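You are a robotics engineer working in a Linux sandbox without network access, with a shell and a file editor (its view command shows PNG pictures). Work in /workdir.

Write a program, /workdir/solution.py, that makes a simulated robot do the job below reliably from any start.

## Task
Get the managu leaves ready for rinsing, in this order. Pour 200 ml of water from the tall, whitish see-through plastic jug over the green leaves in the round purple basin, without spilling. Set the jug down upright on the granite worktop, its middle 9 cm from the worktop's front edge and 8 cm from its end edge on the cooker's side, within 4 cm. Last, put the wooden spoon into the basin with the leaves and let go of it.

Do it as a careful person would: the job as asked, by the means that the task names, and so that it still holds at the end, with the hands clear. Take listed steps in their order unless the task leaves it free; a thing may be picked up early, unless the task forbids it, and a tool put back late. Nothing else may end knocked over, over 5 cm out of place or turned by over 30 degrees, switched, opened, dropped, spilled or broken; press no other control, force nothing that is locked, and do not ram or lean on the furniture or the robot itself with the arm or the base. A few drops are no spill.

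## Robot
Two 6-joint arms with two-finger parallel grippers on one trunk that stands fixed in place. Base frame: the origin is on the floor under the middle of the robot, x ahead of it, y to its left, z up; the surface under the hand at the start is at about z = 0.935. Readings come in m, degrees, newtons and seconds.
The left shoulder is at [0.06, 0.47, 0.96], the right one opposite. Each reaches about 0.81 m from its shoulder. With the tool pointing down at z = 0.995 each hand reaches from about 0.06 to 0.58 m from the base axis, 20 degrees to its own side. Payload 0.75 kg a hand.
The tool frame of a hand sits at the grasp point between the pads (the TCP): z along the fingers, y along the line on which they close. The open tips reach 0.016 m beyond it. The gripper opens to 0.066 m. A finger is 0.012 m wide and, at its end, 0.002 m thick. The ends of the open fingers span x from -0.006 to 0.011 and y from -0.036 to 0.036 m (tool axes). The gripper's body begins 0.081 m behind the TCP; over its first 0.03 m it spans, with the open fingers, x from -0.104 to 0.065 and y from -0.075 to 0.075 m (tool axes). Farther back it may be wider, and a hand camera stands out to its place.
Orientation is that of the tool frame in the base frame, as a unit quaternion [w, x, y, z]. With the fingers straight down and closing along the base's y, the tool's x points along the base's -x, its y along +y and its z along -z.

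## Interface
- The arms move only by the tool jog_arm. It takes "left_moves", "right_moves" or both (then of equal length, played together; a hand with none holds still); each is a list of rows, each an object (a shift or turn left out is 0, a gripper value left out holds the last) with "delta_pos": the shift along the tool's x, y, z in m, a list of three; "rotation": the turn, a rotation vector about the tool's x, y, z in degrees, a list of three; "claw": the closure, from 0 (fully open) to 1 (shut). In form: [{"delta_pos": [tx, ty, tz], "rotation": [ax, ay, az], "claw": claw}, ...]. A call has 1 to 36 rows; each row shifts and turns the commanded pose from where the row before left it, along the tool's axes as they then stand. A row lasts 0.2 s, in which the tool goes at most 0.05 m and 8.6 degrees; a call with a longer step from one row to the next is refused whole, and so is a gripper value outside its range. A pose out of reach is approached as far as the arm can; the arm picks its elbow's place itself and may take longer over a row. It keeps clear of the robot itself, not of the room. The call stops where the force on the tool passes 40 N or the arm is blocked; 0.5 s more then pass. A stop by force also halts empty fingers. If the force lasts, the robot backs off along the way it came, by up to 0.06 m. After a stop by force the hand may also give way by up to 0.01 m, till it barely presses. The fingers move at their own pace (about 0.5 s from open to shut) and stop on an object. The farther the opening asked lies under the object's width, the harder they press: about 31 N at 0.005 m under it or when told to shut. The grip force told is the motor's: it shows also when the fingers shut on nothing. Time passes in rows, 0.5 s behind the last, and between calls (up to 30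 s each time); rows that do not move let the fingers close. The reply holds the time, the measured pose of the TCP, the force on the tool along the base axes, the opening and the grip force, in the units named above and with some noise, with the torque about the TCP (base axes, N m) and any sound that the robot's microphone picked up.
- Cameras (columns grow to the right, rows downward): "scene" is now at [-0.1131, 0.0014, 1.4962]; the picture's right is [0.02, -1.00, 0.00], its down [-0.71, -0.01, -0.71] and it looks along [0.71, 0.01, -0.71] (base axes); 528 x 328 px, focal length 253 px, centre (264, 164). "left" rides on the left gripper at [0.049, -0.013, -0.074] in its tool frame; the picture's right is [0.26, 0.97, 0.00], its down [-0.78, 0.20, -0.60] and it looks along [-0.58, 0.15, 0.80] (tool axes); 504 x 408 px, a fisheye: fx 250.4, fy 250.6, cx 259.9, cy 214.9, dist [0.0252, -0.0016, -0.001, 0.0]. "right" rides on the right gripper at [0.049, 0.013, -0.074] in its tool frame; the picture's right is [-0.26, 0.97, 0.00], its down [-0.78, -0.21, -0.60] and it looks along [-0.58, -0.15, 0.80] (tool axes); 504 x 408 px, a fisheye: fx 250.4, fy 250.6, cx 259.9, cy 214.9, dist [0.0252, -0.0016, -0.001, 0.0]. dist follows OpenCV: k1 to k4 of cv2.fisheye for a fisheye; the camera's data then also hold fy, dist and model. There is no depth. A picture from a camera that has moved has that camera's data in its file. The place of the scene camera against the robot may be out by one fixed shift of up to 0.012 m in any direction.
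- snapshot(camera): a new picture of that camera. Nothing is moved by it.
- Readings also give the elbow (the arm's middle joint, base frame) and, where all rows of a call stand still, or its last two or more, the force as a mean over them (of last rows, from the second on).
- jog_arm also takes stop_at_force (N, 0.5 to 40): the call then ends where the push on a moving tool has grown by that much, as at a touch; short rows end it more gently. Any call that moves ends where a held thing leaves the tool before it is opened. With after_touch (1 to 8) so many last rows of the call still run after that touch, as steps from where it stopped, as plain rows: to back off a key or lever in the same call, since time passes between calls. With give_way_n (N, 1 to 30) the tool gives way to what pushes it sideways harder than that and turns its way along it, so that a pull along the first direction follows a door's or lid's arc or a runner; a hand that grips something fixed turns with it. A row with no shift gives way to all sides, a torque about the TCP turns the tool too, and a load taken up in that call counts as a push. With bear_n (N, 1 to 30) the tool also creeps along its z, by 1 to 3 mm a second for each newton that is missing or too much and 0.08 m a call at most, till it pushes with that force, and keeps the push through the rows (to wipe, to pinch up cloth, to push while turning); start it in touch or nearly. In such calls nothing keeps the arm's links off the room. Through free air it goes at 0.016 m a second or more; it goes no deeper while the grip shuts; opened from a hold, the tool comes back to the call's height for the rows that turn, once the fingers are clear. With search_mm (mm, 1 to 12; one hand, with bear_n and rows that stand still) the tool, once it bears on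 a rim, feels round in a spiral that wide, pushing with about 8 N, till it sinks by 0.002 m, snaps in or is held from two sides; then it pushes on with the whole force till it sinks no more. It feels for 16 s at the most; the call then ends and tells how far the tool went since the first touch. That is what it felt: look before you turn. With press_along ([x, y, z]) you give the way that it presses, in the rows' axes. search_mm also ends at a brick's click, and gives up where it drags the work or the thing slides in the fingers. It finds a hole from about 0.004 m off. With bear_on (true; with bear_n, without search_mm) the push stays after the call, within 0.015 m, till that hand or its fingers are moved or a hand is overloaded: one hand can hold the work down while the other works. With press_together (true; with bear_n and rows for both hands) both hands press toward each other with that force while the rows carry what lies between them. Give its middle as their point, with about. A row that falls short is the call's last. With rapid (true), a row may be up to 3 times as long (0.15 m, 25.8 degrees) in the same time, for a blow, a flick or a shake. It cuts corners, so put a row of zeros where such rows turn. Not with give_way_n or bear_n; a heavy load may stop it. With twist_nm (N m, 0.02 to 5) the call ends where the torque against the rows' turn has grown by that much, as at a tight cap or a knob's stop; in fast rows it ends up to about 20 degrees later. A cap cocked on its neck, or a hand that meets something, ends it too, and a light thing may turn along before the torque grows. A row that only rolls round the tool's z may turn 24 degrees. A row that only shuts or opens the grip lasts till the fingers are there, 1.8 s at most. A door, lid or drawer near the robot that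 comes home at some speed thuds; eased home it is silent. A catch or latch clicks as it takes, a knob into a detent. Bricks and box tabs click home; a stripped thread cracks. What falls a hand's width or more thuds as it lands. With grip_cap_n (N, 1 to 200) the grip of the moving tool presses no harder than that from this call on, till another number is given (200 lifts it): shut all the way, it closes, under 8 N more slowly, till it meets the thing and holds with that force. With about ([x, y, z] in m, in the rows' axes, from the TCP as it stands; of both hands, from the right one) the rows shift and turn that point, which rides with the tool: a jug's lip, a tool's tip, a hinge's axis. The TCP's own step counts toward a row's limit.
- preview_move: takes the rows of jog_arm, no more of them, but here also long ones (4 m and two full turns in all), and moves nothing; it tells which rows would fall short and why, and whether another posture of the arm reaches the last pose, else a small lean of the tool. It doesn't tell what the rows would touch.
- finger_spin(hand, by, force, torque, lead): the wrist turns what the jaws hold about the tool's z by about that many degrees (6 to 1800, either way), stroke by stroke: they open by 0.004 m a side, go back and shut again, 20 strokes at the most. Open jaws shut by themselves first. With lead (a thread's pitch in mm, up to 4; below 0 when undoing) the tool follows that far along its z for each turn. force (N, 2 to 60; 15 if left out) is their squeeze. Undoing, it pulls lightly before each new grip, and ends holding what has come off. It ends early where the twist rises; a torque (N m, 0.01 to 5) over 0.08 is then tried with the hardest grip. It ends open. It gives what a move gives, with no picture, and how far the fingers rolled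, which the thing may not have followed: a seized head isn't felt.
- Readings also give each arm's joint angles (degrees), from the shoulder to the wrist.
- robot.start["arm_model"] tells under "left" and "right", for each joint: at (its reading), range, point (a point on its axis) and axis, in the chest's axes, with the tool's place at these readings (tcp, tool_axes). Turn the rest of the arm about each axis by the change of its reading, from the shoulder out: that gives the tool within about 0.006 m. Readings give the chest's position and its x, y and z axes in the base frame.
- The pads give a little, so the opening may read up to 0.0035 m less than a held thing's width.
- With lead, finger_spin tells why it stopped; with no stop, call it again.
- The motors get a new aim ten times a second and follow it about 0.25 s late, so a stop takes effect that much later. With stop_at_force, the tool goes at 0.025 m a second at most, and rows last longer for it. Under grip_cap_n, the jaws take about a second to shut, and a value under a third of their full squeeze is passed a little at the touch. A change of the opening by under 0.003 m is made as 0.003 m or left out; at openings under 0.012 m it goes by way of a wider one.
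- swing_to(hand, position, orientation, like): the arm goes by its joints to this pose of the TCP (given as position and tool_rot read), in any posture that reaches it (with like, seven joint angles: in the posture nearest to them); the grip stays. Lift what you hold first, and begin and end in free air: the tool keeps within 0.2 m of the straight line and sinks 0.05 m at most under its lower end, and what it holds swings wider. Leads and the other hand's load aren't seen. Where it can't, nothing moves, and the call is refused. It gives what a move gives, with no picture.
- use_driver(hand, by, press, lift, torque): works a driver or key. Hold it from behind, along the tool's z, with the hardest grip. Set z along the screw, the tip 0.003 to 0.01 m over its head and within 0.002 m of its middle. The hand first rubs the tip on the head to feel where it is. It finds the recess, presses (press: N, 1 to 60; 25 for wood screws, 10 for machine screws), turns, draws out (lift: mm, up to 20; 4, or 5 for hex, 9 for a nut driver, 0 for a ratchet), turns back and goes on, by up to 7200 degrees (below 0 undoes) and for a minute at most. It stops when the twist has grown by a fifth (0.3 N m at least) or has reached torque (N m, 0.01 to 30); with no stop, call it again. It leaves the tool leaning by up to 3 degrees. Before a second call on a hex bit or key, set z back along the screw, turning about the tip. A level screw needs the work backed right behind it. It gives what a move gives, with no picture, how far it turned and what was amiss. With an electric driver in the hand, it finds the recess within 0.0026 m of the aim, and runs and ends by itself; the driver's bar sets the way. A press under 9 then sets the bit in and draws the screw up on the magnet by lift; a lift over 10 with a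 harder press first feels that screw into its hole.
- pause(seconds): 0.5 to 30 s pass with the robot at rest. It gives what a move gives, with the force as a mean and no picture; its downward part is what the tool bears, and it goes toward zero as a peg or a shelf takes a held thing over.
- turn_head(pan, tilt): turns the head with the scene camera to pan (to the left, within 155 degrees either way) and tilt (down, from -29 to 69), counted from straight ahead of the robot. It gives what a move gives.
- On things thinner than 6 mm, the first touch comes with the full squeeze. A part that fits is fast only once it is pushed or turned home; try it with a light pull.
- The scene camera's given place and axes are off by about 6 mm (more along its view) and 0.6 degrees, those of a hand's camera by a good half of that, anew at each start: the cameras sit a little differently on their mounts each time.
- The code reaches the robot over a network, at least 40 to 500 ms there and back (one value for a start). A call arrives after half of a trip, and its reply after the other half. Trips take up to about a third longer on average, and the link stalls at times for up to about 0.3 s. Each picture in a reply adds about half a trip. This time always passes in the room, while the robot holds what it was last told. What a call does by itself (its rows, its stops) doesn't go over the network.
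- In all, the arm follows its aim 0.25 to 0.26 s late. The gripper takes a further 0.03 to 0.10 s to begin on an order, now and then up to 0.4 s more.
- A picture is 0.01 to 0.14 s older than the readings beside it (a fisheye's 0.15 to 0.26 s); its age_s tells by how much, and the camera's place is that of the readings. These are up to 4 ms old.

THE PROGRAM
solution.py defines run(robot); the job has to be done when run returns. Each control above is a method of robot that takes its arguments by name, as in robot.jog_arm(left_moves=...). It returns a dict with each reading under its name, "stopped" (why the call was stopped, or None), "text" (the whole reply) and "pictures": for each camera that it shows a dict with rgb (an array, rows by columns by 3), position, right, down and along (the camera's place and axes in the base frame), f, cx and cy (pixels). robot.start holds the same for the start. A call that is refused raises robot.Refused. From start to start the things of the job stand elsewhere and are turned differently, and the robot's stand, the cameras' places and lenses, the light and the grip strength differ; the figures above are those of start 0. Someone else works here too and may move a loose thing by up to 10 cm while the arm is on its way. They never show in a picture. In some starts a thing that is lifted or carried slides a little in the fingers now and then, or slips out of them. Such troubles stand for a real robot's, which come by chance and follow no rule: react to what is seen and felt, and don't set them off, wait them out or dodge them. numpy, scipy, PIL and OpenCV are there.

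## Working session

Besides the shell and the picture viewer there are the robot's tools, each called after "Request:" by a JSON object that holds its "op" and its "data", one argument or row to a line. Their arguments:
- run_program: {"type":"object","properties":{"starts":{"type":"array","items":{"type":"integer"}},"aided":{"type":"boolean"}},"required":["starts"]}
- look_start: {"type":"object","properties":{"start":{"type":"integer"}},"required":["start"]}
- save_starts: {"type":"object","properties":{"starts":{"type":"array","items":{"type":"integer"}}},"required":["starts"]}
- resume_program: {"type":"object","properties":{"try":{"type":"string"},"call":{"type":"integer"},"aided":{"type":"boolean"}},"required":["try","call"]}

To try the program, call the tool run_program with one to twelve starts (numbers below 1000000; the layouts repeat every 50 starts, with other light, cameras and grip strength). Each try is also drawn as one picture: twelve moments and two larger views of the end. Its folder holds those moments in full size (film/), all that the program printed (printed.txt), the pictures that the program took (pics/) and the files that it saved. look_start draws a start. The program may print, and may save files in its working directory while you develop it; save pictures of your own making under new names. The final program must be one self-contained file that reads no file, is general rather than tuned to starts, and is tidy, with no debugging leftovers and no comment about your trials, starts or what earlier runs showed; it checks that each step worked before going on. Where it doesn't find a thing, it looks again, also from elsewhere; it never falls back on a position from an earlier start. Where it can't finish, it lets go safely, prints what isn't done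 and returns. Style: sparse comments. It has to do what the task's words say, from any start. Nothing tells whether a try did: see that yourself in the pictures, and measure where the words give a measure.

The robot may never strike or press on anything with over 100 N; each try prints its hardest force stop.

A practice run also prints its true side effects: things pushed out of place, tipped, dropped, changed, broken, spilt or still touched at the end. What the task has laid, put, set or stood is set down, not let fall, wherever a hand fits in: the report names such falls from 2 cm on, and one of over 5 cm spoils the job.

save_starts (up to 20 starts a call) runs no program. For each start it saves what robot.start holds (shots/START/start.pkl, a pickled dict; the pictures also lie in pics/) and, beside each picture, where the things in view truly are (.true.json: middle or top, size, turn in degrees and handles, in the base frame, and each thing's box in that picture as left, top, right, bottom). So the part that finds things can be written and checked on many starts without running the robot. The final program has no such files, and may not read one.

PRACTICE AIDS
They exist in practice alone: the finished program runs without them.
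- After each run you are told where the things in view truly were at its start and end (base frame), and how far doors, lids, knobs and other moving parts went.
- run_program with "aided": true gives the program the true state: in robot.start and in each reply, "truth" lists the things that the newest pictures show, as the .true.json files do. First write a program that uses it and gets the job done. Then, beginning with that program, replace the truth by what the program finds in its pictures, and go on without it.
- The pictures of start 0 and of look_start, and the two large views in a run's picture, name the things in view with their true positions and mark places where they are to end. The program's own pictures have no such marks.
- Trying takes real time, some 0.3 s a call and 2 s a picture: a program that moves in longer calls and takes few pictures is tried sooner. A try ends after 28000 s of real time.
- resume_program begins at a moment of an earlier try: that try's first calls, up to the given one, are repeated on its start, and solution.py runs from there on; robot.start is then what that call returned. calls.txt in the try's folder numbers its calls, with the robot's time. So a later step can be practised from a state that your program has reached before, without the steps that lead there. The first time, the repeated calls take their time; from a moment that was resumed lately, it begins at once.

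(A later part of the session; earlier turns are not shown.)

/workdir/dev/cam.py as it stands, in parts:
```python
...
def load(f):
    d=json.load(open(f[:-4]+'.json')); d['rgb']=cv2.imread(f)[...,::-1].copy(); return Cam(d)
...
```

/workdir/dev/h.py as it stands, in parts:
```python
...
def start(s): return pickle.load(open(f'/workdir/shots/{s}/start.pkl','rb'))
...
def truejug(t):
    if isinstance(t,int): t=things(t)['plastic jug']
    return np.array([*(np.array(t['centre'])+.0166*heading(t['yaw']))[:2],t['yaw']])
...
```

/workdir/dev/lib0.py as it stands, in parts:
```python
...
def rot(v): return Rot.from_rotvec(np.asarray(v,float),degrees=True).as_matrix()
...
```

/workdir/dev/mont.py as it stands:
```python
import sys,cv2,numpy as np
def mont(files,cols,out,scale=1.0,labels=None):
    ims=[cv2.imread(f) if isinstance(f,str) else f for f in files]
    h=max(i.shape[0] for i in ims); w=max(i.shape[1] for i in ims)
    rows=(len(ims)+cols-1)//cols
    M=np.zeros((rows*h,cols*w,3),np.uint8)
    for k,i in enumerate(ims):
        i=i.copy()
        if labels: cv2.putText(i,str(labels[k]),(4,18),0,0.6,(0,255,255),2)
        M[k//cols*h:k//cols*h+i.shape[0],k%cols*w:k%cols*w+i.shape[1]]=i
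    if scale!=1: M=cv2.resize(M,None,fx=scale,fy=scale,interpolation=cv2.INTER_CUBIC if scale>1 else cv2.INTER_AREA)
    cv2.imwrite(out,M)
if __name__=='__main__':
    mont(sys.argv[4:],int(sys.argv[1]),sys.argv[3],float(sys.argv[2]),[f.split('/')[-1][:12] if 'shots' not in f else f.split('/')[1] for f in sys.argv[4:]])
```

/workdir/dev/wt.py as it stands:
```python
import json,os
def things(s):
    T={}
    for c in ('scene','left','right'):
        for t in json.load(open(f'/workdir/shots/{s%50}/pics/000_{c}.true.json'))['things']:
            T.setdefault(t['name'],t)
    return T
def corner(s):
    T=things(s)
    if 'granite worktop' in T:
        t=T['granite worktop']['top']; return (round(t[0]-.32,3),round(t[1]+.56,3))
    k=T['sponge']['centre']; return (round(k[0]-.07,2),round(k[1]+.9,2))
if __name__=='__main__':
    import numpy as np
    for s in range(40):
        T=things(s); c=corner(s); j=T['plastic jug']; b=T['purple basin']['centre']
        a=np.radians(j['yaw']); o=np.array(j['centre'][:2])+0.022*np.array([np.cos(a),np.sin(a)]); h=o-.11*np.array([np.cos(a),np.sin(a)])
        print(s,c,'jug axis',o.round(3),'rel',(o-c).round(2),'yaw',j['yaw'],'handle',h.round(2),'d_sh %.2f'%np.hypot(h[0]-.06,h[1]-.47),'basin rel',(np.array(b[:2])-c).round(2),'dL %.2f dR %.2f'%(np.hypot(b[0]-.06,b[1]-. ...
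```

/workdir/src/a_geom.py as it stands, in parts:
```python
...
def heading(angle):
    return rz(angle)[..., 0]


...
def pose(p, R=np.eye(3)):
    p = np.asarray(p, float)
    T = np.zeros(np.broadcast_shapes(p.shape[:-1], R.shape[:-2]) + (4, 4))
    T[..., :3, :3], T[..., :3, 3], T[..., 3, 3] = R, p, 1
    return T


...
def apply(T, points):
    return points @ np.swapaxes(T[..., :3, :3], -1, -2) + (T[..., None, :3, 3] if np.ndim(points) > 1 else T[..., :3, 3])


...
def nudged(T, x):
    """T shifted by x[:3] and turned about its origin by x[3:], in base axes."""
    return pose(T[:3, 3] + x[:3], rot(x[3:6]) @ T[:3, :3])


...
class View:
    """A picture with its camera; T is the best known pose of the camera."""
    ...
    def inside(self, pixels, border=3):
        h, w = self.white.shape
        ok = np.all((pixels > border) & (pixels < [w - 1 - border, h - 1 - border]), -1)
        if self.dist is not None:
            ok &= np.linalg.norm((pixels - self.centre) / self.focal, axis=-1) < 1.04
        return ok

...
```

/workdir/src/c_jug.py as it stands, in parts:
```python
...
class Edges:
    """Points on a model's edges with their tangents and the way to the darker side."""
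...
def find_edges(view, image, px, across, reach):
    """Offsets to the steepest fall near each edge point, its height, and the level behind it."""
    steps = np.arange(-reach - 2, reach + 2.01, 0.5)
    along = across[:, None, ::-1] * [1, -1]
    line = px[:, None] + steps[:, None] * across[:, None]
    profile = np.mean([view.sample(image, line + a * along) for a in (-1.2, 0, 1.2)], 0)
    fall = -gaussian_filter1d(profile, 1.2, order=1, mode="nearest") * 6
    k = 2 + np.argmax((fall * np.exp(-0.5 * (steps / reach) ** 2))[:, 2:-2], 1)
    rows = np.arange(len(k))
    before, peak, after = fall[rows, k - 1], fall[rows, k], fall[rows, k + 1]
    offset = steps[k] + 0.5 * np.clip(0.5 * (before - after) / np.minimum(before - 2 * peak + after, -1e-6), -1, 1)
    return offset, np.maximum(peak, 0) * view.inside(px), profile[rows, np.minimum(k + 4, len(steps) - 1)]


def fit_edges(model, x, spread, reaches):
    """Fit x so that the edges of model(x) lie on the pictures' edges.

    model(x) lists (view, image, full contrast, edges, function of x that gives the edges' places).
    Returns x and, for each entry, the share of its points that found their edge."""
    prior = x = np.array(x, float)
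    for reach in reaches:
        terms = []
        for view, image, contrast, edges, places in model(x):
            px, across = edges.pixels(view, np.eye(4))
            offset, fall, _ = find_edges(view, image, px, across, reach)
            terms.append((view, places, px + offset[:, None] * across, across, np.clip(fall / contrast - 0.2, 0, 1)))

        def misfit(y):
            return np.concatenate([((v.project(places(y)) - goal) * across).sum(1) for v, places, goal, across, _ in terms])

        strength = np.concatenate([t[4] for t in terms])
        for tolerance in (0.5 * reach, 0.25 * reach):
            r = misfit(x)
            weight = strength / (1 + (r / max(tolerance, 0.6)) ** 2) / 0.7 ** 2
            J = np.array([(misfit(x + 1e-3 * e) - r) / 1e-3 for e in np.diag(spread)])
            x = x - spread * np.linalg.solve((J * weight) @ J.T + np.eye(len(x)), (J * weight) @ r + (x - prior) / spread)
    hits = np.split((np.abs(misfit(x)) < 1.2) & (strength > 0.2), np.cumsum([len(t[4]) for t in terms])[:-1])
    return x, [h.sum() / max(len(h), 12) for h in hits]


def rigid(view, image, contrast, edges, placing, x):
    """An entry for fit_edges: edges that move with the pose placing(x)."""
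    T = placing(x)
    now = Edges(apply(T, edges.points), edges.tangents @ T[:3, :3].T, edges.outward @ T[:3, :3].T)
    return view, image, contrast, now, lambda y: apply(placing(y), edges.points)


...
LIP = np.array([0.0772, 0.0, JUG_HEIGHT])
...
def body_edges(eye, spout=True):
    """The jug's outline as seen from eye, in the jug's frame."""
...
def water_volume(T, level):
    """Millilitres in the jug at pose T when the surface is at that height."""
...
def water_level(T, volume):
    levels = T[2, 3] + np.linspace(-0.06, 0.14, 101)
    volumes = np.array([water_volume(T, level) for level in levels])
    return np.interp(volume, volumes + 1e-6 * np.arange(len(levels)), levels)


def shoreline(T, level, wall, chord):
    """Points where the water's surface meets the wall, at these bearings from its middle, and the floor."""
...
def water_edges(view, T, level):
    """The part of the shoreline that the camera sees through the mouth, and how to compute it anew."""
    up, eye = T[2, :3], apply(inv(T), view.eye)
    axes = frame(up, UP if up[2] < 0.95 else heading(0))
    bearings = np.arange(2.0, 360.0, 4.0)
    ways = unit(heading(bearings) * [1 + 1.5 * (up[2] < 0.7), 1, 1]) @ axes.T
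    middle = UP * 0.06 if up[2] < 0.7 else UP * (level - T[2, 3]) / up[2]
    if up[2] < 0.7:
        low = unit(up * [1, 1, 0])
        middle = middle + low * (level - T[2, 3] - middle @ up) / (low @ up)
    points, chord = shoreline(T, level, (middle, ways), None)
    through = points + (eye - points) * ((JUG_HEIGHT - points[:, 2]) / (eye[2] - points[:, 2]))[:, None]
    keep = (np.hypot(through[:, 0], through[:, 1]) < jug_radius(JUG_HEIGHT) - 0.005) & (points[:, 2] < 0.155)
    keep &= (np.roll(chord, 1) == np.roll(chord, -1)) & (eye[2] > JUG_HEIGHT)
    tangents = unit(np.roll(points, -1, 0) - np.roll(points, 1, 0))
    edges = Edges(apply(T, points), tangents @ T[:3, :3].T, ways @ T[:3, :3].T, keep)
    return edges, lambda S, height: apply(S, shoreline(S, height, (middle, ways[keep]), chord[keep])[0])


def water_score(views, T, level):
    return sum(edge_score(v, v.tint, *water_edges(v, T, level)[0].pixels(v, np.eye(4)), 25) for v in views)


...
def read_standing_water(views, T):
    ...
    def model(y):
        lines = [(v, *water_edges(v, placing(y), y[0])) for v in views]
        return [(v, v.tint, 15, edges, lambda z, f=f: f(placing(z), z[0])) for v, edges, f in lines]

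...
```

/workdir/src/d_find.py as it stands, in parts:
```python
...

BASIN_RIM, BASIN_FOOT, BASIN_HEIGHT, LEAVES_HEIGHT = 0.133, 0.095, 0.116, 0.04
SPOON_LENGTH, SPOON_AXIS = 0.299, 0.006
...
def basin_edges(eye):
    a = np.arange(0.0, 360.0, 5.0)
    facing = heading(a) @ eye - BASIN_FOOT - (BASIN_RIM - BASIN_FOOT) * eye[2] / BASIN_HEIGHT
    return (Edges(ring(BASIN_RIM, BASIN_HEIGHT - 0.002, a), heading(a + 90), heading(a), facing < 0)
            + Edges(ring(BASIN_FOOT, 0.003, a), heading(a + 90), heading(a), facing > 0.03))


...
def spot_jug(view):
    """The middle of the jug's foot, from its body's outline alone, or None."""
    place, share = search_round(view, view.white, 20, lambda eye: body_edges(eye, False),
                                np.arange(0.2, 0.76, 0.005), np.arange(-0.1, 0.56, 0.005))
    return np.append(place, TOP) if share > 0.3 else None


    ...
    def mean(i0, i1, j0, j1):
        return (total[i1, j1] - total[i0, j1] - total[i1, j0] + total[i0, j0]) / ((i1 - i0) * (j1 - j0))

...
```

View /workdir/dev/a.png

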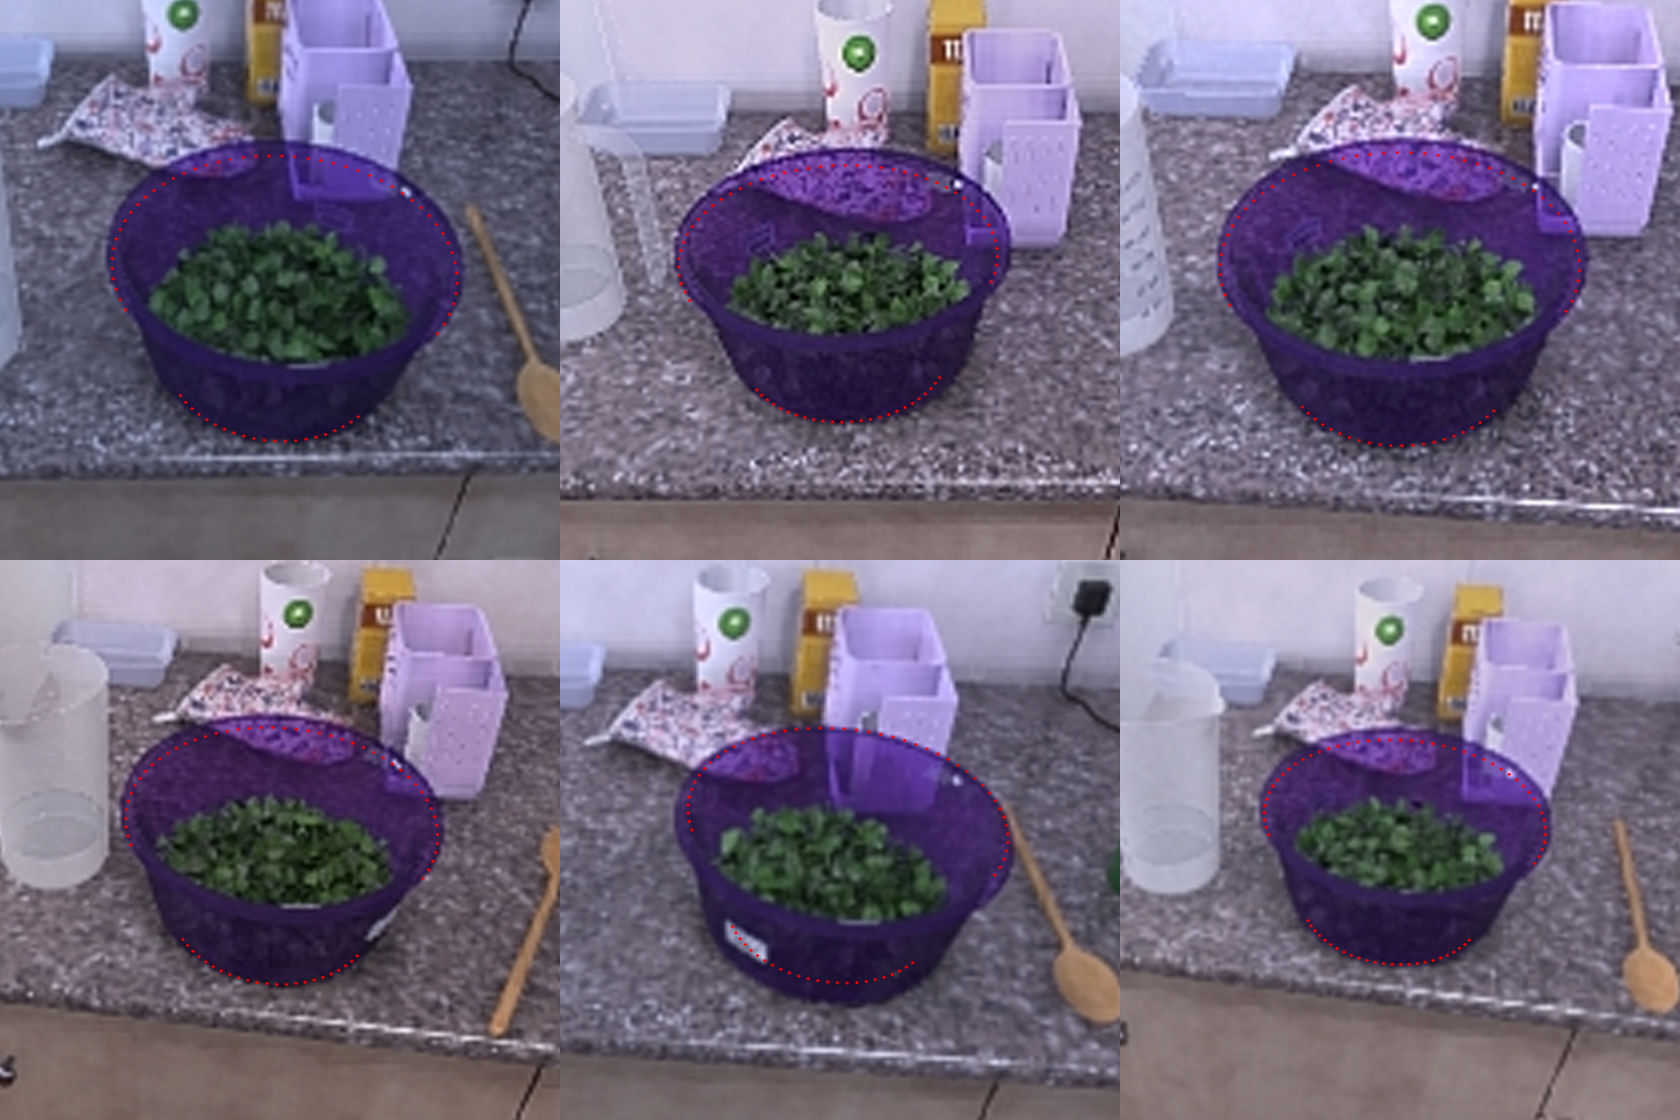

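```bash
cd /workdir; cat > dev/t.py <<'E'
exec(open('/workdir/dev/h.py').read())
R=[]
for s in range(40):
    d=start(s); v=View(d['pictures']['scene']); b=np.array(things(s)['purple basin']['centre']); b[2]=TOP
    j=spot_jug(v)[:2]-truejug(s)[:2]
    row=[]
    for im,c in ((v.purple,25),(-100*v.log[...,1],25)):
        def model(y):
            e=basin_edges(v.eye-[y[0],y[1],TOP]); rim=e.points[:,2]>.05
            f=lambda z: e.points+e.outward*np.where(rim,z[2],z[3])[:,None]+[z[0],z[1],TOP]
            return [(v,im,c,Edges(f(y),e.tangents,e.outward),f)]
        x,sh=fit_edges(model,[*(b[:2]+j),0,0],np.array([.02,.02,.01,.01]),(5,4,3,2))
        row+= [*(x[:2]-b[:2]),*x[2:],sh[0]/1000]
    R.append(row+list(j))
R=np.array(R)*1000; print(R.mean(0).round(1),R.std(0).round(1),(R[:,5:7]-R[:,10:]).std(0),sep='\n')
E
python3 dev/t.py
```

```text
[-9.4 -0.2  6.4 12.8  1.  -9.  -0.2  7.1 12.3  1.  -3.9 -0.8]
[ 9.4  4.9  2.1  7.3  0.   9.5  5.   2.1  9.2  0.1 11.4  6.5]
[4.4804 5.1471]
```

```bash
cd /workdir; sed -i 's/= 0.133, 0.095, 0.116, 0.04/= 0.139, 0.103, 0.116, 0.04/' src/d_find.py; ls runs/009_start0/pics | head -60 | tr '\n' ' '; python3 - <<'E'
import cv2,glob,sys
sys.path.insert(0,'dev'); from mont import mont
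f=sorted(glob.glob('runs/009_start0/pics/*scene.png')); r=sorted(glob.glob('runs/009_start0/pics/*right.png'))
a=[cv2.resize(cv2.imread(x)[:230,:330],None,fx=2.6,fy=2.6,interpolation=cv2.INTER_CUBIC) for x in (f[1],f[4],f[-2])]
a.append(cv2.resize(cv2.imread(r[6]),None,fx=1.46,fy=1.46))
a=[cv2.convertScaleAbs(((x/255.)**.6*255)) for x in a]
mont(a,2,'dev/a.png')
E
```

```text
000_left.json 000_left.png 000_right.json 000_right.png 000_scene.json 000_scene.png 009_scene.json 009_scene.png 011_scene.json 011_scene.png 013_scene.json 013_scene.png 017_scene.json 017_scene.png 019_right.json 019_right.png 022_right.json 022_right.png 024_right.json 024_right.png 025_scene.json 025_scene.png 027_right.json 027_right.png 028_scene.json 028_scene.png 030_right.json 030_right.png 031_scene.json 031_scene.png 033_right.json 033_right.png 034_scene.json 034_scene.png 036_right.json 036_right.png 037_scene.json 037_scene.png 039_right.json 039_right.png 040_scene.json 040_scene.png 042_right.json 042_right.png 043_scene.json 043_scene.png 045_right.json 045_right.png 046_scene.json 046_scene.png 048_right.json 048_right.png 049_scene.json 049_scene.png 051_right.json 051_right.png 052_scene.json 052_scene.png 054_right.json 054_right.png 
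```

View /workdir/dev/a.png

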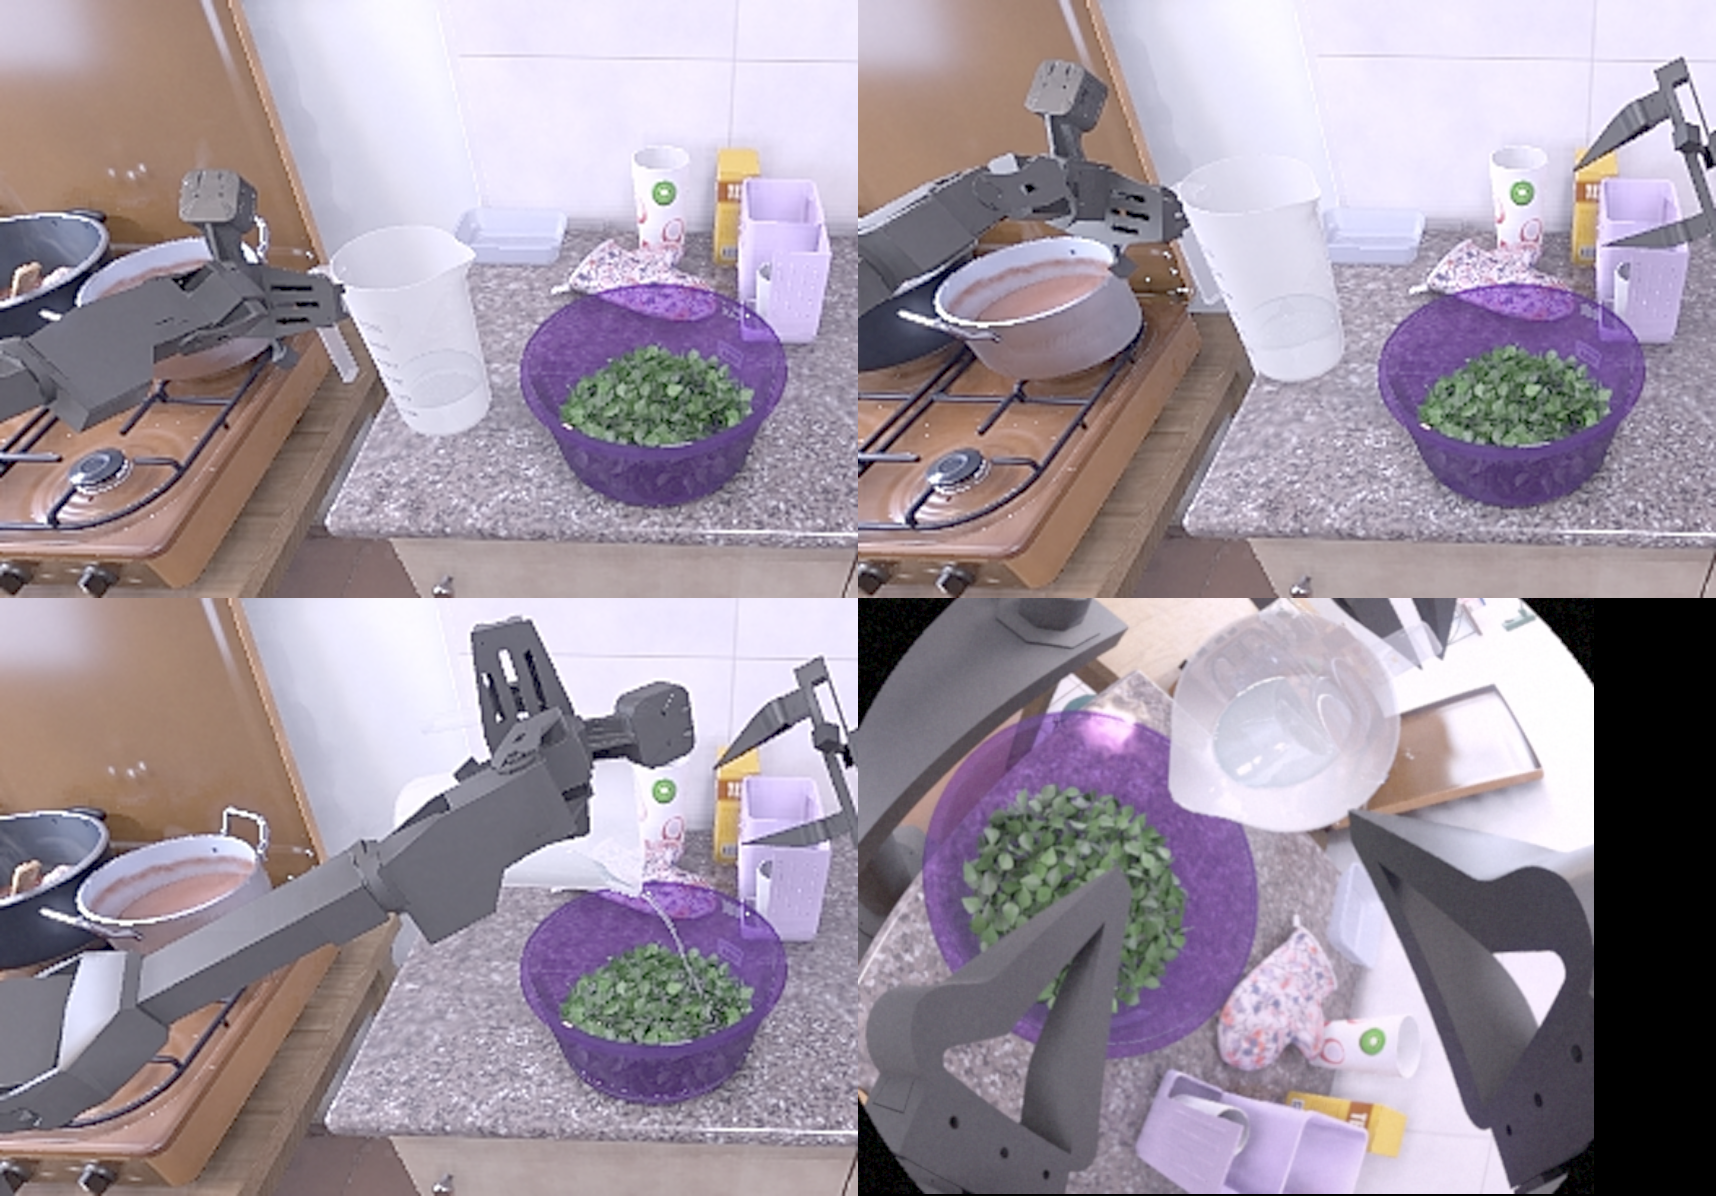

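```bash
cd /workdir; cat > dev/t.py <<'E'
exec(open('/workdir/dev/h.py').read())
import collections
D=collections.defaultdict(list)
for s in range(40):
    c=np.array(corner(s))
    for n,t in things(s).items():
        p=t.get('centre',t.get('top'))
        if p: D[n].append([*(np.array(p[:2])-c),t.get('foot_top_z',[0,t.get('top_z',p[2])])[1],*t.get('size',[0,0])[:2]])
for n,a in D.items():
    a=np.array(a); print(n,len(a),a.min(0)[:3].round(2),a.max(0).round(2))
# spoon vs mugs
g=[]
for s in range(40):
    T=json.load(open(f'shots/{s}/pics/000_scene.true.json'))['things']; sp=things(s)['wooden spoon']
    line=np.array(sp['centre'])[:2]+np.linspace(-.15,.15,31)[:,None]*heading(sp['yaw'])[:2]
    b=things(s)['purple basin']['centre']
    g.append((min(np.linalg.norm(line-t['centre'][:2],axis=1).min() for t in T if t['name']=='enamel mug'),np.linalg.norm(line-b[:2],axis=1).min(),line[:,0].min()-corner(s)[0],line[:,0].max()-corner(s)[0],sp['yaw']))
print(np.array(g).round(3).T)
E
python3 dev/t.py; python3 -c "
import pickle;d=pickle.load(open('/workdir/shots/0/start.pkl','rb'));print({k:v for k,v in d['pictures']['left'].items() if k!='rgb'}); print(d['left_position'],d['left_tool_rot'])"
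```

```text
plastic jug 40 [ 0.05 -0.13  1.15] [ 0.28 -0.05  1.15  0.19  0.12]
purple basin 40 [ 0.1  -0.43  1.05] [ 0.18 -0.33  1.05  0.27  0.26]
granite worktop 30 [ 0.32 -0.56  0.94] [ 0.32 -0.56  0.94  0.58  1.08]
wooden spoon 40 [ 0.12 -0.65  0.95] [ 0.28 -0.54  0.95  0.3   0.05]
sponge 40 [ 0.07 -0.9   0.97] [ 0.07 -0.9   0.97  0.    0.  ]
enamel mug 40 [ 0.11 -0.78  1.01] [ 0.11 -0.78  1.01  0.12  0.09]
cereal bowl 40 [ 0.12 -1.04  1.  ] [ 0.12 -1.04  1.    0.15  0.15]
kettle switch 35 [ 0.29 -1.03  0.97] [ 0.29 -1.03  0.97  0.    0.  ]
kettle lid 31 [ 0.39 -0.98  1.15] [ 0.39 -0.98  1.15  0.    0.  ]
kettle 21 [ 0.39 -1.    1.15] [ 0.39 -1.    1.15  0.22  0.16]
small burner cap 13 [0.16 0.41 0.84] [0.16 0.41 0.84 0.06 0.06]
front right ring knob 10 [0.03 0.36 0.77] [0.03 0.36 0.77 0.   0.  ]
kettle base 10 [ 0.39 -0.97  0.96] [ 0.39 -0.97  0.96  0.18  0.18]
top counter drawer 6 [ 0.25 -0.85  0.76] [ 0.25 -0.85  0.76  0.    0.  ]
small plastic cup 2 [ 0.36 -0.49  1.03] [ 0.36 -0.49  1.03  0.05  0.05]
pan support 2 [0.3  0.41 0.85] [0.3  0.41 0.85 0.48 0.25]
cutlery caddy 2 [ 0.42 -0.5   1.08] [ 0.42 -0.5   1.08  0.2   0.1 ]
[[   0.13     0.13     0.13     0.177    0.12     0.194    0.163    0.13     0.109    0.13     0.13     0.177    0.154    0.111    0.165    0.138    0.168    0.14
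     0.157    0.127    0.16     0.135    0.129    0.195    0.151    0.14     0.154    0.18     0.169    0.137    0.125    0.13     0.133    0.163    0.222    0.129
     0.129    0.141    0.112    0.13 ]
 [   0.289    0.219    0.203    0.194    0.235    0.236    0.258    0.2      0.317    0.251    0.237    0.245    0.25     0.252    0.244    0.299    0.187    0.236
     0.262    0.232    0.259    0.263    0.292    0.206    0.267    0.226    0.276    0.235    0.259    0.274    0.209    0.242    0.306    0.219    0.208    0.234
     0.239    0.291    0.258    0.254]
 [   0.01     0.01     0.01    -0.009    0.005   -0.005    0.132    0.01    -0.026    0.01     0.01    -0.033    0.006    0.061   -0.001    0.049    0.068    0.019
    -0.029    0.009    0.013    0.07     0.025    0.005    0.012    0.104    0.127   -0.029   -0.018    0.044    0.046    0.01     0.059    0.008   -0.017    0.015
     0.007    0.022    0.001    0.01 ]
 [   0.31     0.31     0.31     0.285    0.299    0.293    0.43     0.31     0.274    0.31     0.31     0.267    0.298    0.361    0.299    0.347    0.368    0.319
     0.269    0.283    0.311    0.37     0.323    0.297    0.312    0.402    0.425    0.269    0.278    0.34     0.346    0.31     0.359    0.306    0.281    0.287
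     0.281    0.322    0.301    0.31 ]
 [ 180.     180.     180.     -11.     -12.    -173.      -5.     180.     179.     180.     180.     176.     167.      -1.    -177.       5.     180.      -3.
   174.     -24.    -175.      -4.     175.     -14.       1.      -8.    -175.      -8.    -170.    -170.    -176.     180.       3.     173.    -174.     155.
   156.      -1.     179.     180.   ]]
{'position': array([0.2522, 0.4561, 1.2333]), 'right': array([-2.588e-01,  9.659e-01,  8.000e-04]), 'down': array([0.7755, 0.2074, 0.5963]), 'along': array([ 0.5759,  0.1548, -0.8028]), 'f': 250.4, 'cx': 259.9, 'cy': 214.9, 'fy': 250.6, 'dist': array([ 0.0252, -0.0016, -0.001 ,  0.    ]), 'model': 'fisheye', 'age_s': 0.215}
[0.3006, 0.4697, 1.1588] [-0.001, -0.001, 1.0, 0.001]
```

```bash
cd /workdir; cat > dev/t.py <<'E'
exec(open('/workdir/dev/h.py').read())
L=pickle.load(open('runs/009_start0/log.pkl','rb'))
ims=[]
for tag,a,d in L:
    if 'right' in d['pictures']:
        v=View(d['pictures']['right']); t=[t for t in d['truth'] if t['name']=='plastic jug']
        print(tag,a['clock'],d['clock'],t and {k:t[0][k] for k in t[0] if k not in('name','size','box')})
        if tag in ('45','60',72,75,78,80):
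            c=v.rgb[:190,190:400,::-1]; ti=np.clip(128+2*(v.tint-np.median(v.tint[:190,190:400])),0,255).astype(np.uint8)[:190,190:400]
            ims.append(cv2.resize(np.vstack([c,np.dstack([ti]*3)]),None,fx=1.5,fy=1.5,interpolation=cv2.INTER_CUBIC))
mont(ims,6,'dev/a.png')
E
python3 dev/t.py
```

```text
Traceback (most recent call last):
  File "/workdir/dev/t.py", line 7, in <module>
    print(tag,a['clock'],d['clock'],t and {k:t[0][k] for k in t[0] if k not in('name','size','box')})
                         ~^^^^^^^^^
KeyError: 'clock'
```

View /workdir/dev/a.png

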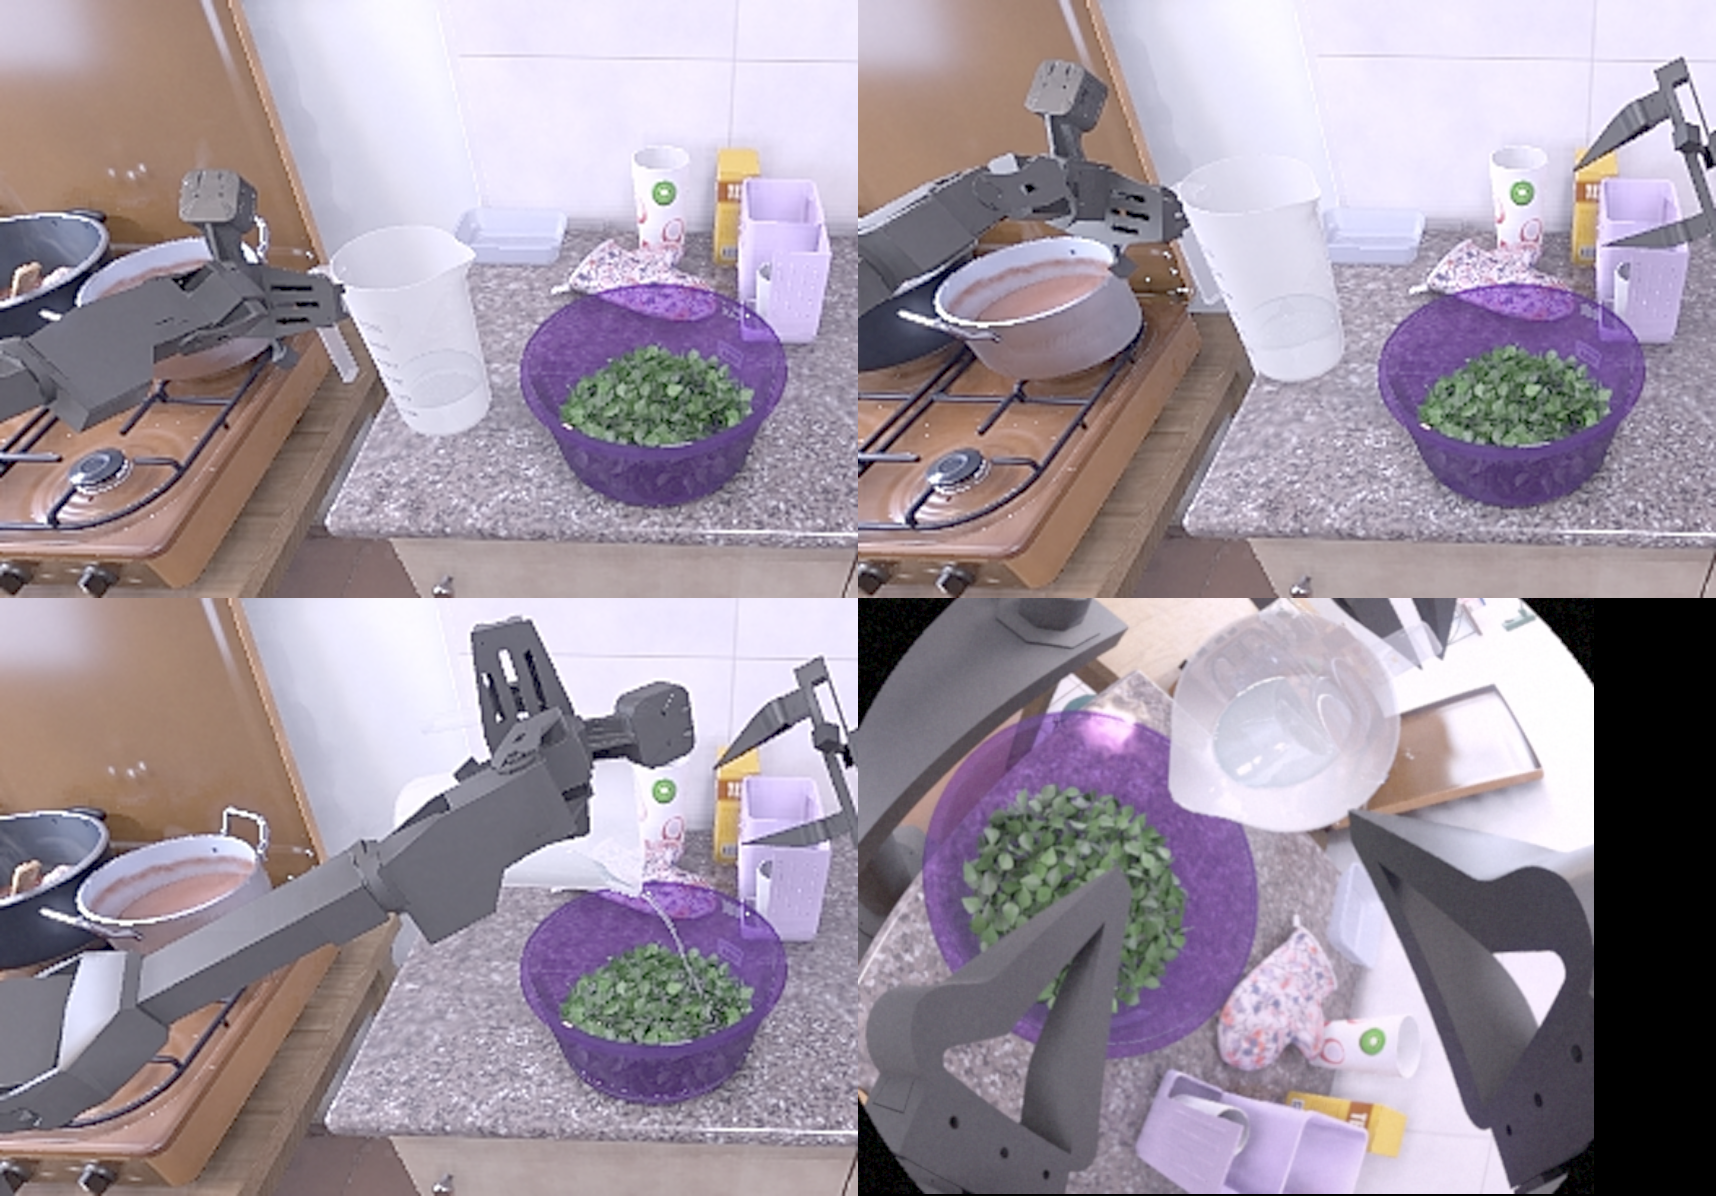

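```bash
cd /workdir; sed -i "s/a\['clock'\],d\['clock'\],/a['clock'],/" dev/t.py; python3 dev/t.py
```

```text
45 27.4 {'centre': [0.488, 0.247, 1.173], 'yaw': -106.0, 'tilt': 43, 'foot_top_z': [1.029, 1.318]}
60 31.4 {'centre': [0.469, 0.191, 1.163], 'yaw': -108.0, 'tilt': 64, 'foot_top_z': [1.029, 1.298]}
68 34.8 {'centre': [0.469, 0.186, 1.172], 'yaw': -107.0, 'tilt': 67, 'foot_top_z': [1.041, 1.303]}
69 37.2 {'centre': [0.469, 0.185, 1.175], 'yaw': -106.0, 'tilt': 68, 'foot_top_z': [1.046, 1.305]}
70 39.6 {'centre': [0.469, 0.183, 1.177], 'yaw': -106.0, 'tilt': 68, 'foot_top_z': [1.048, 1.306]}
71 41.9 {'centre': [0.469, 0.181, 1.178], 'yaw': -105.0, 'tilt': 69, 'foot_top_z': [1.05, 1.306]}
72 44.3 {'centre': [0.469, 0.179, 1.181], 'yaw': -105.0, 'tilt': 69, 'foot_top_z': [1.053, 1.309]}
73 46.7 {'centre': [0.469, 0.178, 1.184], 'yaw': -104.0, 'tilt': 70, 'foot_top_z': [1.056, 1.311]}
74 49.1 {'centre': [0.469, 0.177, 1.186], 'yaw': -103.0, 'tilt': 71, 'foot_top_z': [1.06, 1.312]}
75 51.4 {'centre': [0.468, 0.176, 1.187], 'yaw': -104.0, 'tilt': 72, 'foot_top_z': [1.062, 1.312]}
76 53.8 {'centre': [0.468, 0.176, 1.191], 'yaw': -104.0, 'tilt': 73, 'foot_top_z': [1.067, 1.314]}
77 56.2 {'centre': [0.469, 0.175, 1.193], 'yaw': -103.0, 'tilt': 74, 'foot_top_z': [1.071, 1.315]}
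78 58.6 {'centre': [0.468, 0.173, 1.195], 'yaw': -102.0, 'tilt': 75, 'foot_top_z': [1.074, 1.316]}
79 61.0 {'centre': [0.467, 0.172, 1.197], 'yaw': -102.0, 'tilt': 76, 'foot_top_z': [1.077, 1.317]}
80 63.3 {'centre': [0.467, 0.171, 1.2], 'yaw': -101.0, 'tilt': 77, 'foot_top_z': [1.082, 1.318]}
```

View /workdir/dev/a.png

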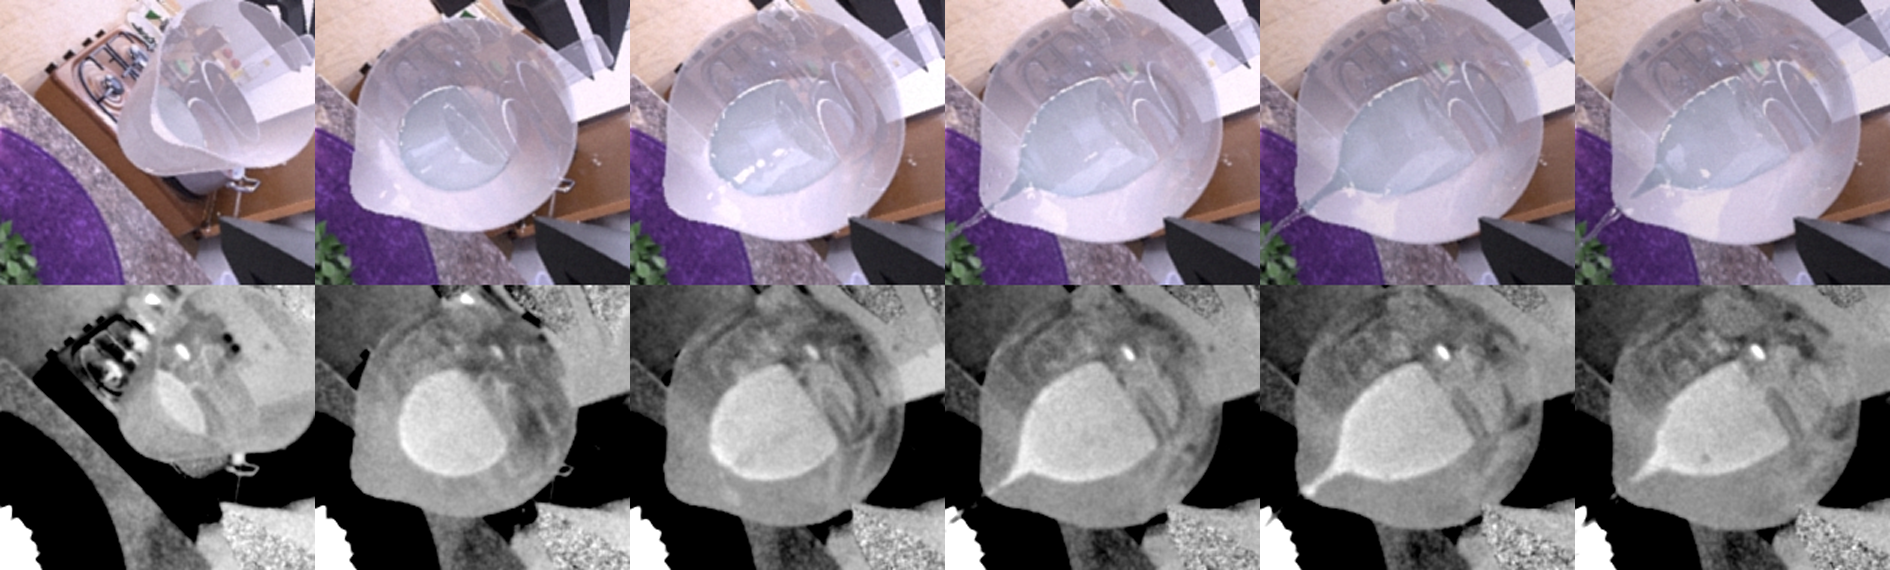

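```bash
cd /workdir; sed -n 1,76p dev/gmap.py | grep -n "def \|return" ; python3 - <<'E'
p='src/c_jug.py'; s=open(p).read()
s=s.replace('''    """Offsets to the steepest fall near each edge point, its height, and the level behind it."""''','''    """Offsets to the steepest fall near each edge point, and its height; in a colour image any change counts."""''')
s=s.replace('''    fall = -gaussian_filter1d(profile, 1.2, order=1, mode="nearest") * 6
''','''    fall = -gaussian_filter1d(profile, 1.2, axis=1, order=1, mode="nearest") * 6
    if image.ndim == 3:
        fall = np.sqrt(np.mean(fall ** 2, -1))
''')
s=s.replace("return offset, np.maximum(peak, 0) * view.inside(px), profile[rows, np.minimum(k + 4, len(steps) - 1)]","return offset, np.maximum(peak, 0) * view.inside(px)")
s=s.replace("offset, fall, _ = find_edges","offset, fall = find_edges")
s=s.replace("return edges, lambda S, height: apply(S, shoreline(S, height, (middle, ways[keep]), chord[keep])[0])","return edges, lambda S, height: shoreline(S, height, (middle, ways[keep]), chord[keep])[0]")
s=s.replace("lambda z, f=f: f(placing(z), z[0]))","lambda z, f=f: apply(placing(z), f(placing(z), z[0])))")
s+='''

def fit_held(view, T, spread, reaches):
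    """The pose of the jug in the air, from its outline, and the share of that which was seen."""
    def placing(y):
        return T @ pose(UP * 0.15) @ nudged(np.eye(4), y) @ pose(-UP * 0.15)

    def model(y):
        return [rigid(view, view.soft, 25, body_edges(apply(inv(placing(y)), view.eye)), placing, y)]

    x, shares = fit_edges(model, np.zeros(6), np.repeat(spread, 3), reaches)
    return placing(x), shares[0]


def read_tilted_water(view, T, volumes, lean=0.4):
    """The tilted jug's pose and the millilitres in it, from a picture into its mouth."""
    levels = [water_level(T, volume) for volume in volumes]
    level = levels[np.argmax([water_score([view], T, h) for h in levels])]

    def placing(y):
        return T @ pose(LIP * [0, 0, 1]) @ nudged(np.eye(4), y) @ pose(-LIP * [0, 0, 1])

    def plumbed(y):
        return pose(apply(placing(y), UP * 0.1), rot([*y[6:8], 0]) @ placing(y)[:3, :3]) @ pose(-UP * 0.1)

    def model(y):
        edges, shore = water_edges(view, placing(y), y[8])
        return [rigid(view, view.soft, 25, body_edges(apply(inv(placing(y)), view.eye)), placing, y),
                (view, view.tint, 15, edges, lambda z: apply(placing(z), shore(plumbed(z), z[8])))]

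    x, shares = fit_edges(model, [0] * 8 + [level], np.array([0.005] * 3 + [2.0] * 3 + [lean] * 2 + [0.01]), (5, 3, 2, 2))
    return placing(x), water_volume(plumbed(x), x[8]), shares, x
'''
open(p,'w').write(s)
E
cat dev/gmap.py | sed -n 30,76p
```

```text
7:def ortho(c,co):
12:    return o
13:def feats(c,co):
16:    if not k: return np.zeros((0,2)),np.zeros((0,2)),np.zeros((0,128),np.float32)
19:    return xy[keep],uv[keep],d[keep]
21:def match(A,B,maxd=0.07):
22:    if len(A[0])<10 or len(B[0])<10: return np.zeros((0,2),int)
25:    if len(m)<12: return np.zeros((0,2),int)
27:    if H is None or inl.sum()<12: return np.zeros((0,2),int)
28:    return m[inl.ravel()>0]
30:def locate(c,s):
36:        if len(m)<15: return None
41:    return c1
42:def build(files):
55:        def pt(i,a,uv): return cams[i].moved(a[:3],a[3:]).onz(uv,.935)[:,:2]-cos[i]
67:    return cams,cos,x
def locate(c,s):
    global _M
    if _M is None: _M=pickle.load(open('/workdir/dev/gmap.pkl','rb'))
    co=np.array(corner(s)); x=np.zeros(6); c1=c
    for it in range(2):
        F=feats(c1,co); m=match(F,_M)
        if len(m)<15: return None
        P=np.c_[_M[0][m[:,1]]+co,np.full(len(m),.935)]; uv=F[1][m[:,0]]
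        r=least_squares(lambda x:np.r_[(c.moved(x[:3],x[3:]).proj(P)-uv).ravel(),x[:3]/.05,x[3:]/20],x,loss='soft_l1',f_scale=.5,x_scale=[.001]*3+[.2]*3); x=r.x
        c1=c.moved(x[:3],x[3:])
    c1.n=len(m); c1.err=x; c1.rms=np.median(np.abs(r.fun)); c1.sd=np.sqrt(np.diag(np.linalg.inv(r.jac.T@r.jac)))*0.3
    return c1
def build(files):
    cams=[load(f) for f,s in files]; cos=[np.array(corner(s)) for f,s in files]; n=len(cams)
    x=np.zeros((n,6))
    for it in range(2):
        cur=[c.moved(a[:3],a[3:]) for c,a in zip(cams,x)]
        F=[feats(c,co) for c,co in zip(cur,cos)]
        E=[]
        for i in range(n):
            for j in range(i):
                m=match(F[i],F[j])
                if len(m):
                    m=m[np.random.permutation(len(m))[:40]]; E.append((i,j,F[i][1][m[:,0]],F[j][1][m[:,1]]))
        print('pairs',len(E),np.bincount([e[0] for e in E]+[e[1] for e in E],minlength=n))
        def pt(i,a,uv): return cams[i].moved(a[:3],a[3:]).onz(uv,.935)[:,:2]-cos[i]
        for k in range(6):
            H=np.zeros((6*n,6*n)); g=np.zeros(6*n); tot=[]
            for i,j,a,b in E:
                pa,pb=pt(i,x[i],a),pt(j,x[j],b); r=(pa-pb).ravel()/.0005; tot.append(np.median(np.abs(r)))
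                st=np.array([1e-4]*3+[1e-2]*3)
                J=np.array([(pt(i,x[i]+np.eye(6)[d]*st,a)-pa).ravel()/st[d] for d in range(6)]+[-(pt(j,x[j]+np.eye(6)[d]*st,b)-pb).ravel()/st[d] for d in range(6)]).T/.0005
                w=1/(1+(r/(1.5 if k>2 or it else 30))**2)*0.1; ix=np.r_[6*i:6*i+6,6*j:6*j+6]
                H[np.ix_(ix,ix)]+=J.T@(J*w[:,None]); g[ix]+=J.T@(r*w)
            pr=np.tile(1/np.array([.003]*3+[3]*3)**2,n)
            x-=np.linalg.solve(H+np.diag(pr),g+pr*x.ravel()).reshape(n,6)
        print('res',np.median(tot))
    return cams,cos,x
if __name__=='__main__':
    import glob
    files=[(f'shots/{s}/pics/000_left.png',s) for s in range(0,40,2)]+[(f,0) for f in sorted(glob.glob('runs/004_start0/pics/*left.png'))[1:]]
    cams,cos,x=build(files)
    print((x*[1000,1000,1000,1,1,1]).round(1))
    pickle.dump((files,x),open('dev/ba.pkl','wb'))
    O=np.array([ortho(c.moved(a[:3],a[3:]),co) for c,a,co in zip(cams,x,cos)]).astype(np.float32)
    O[(O.max(-1)<5)]=np.nan
    cv2.imwrite('dev/a.png',np.nan_to_num(np.nanmedian(O,0))[::-1,::-1,::-1])
```

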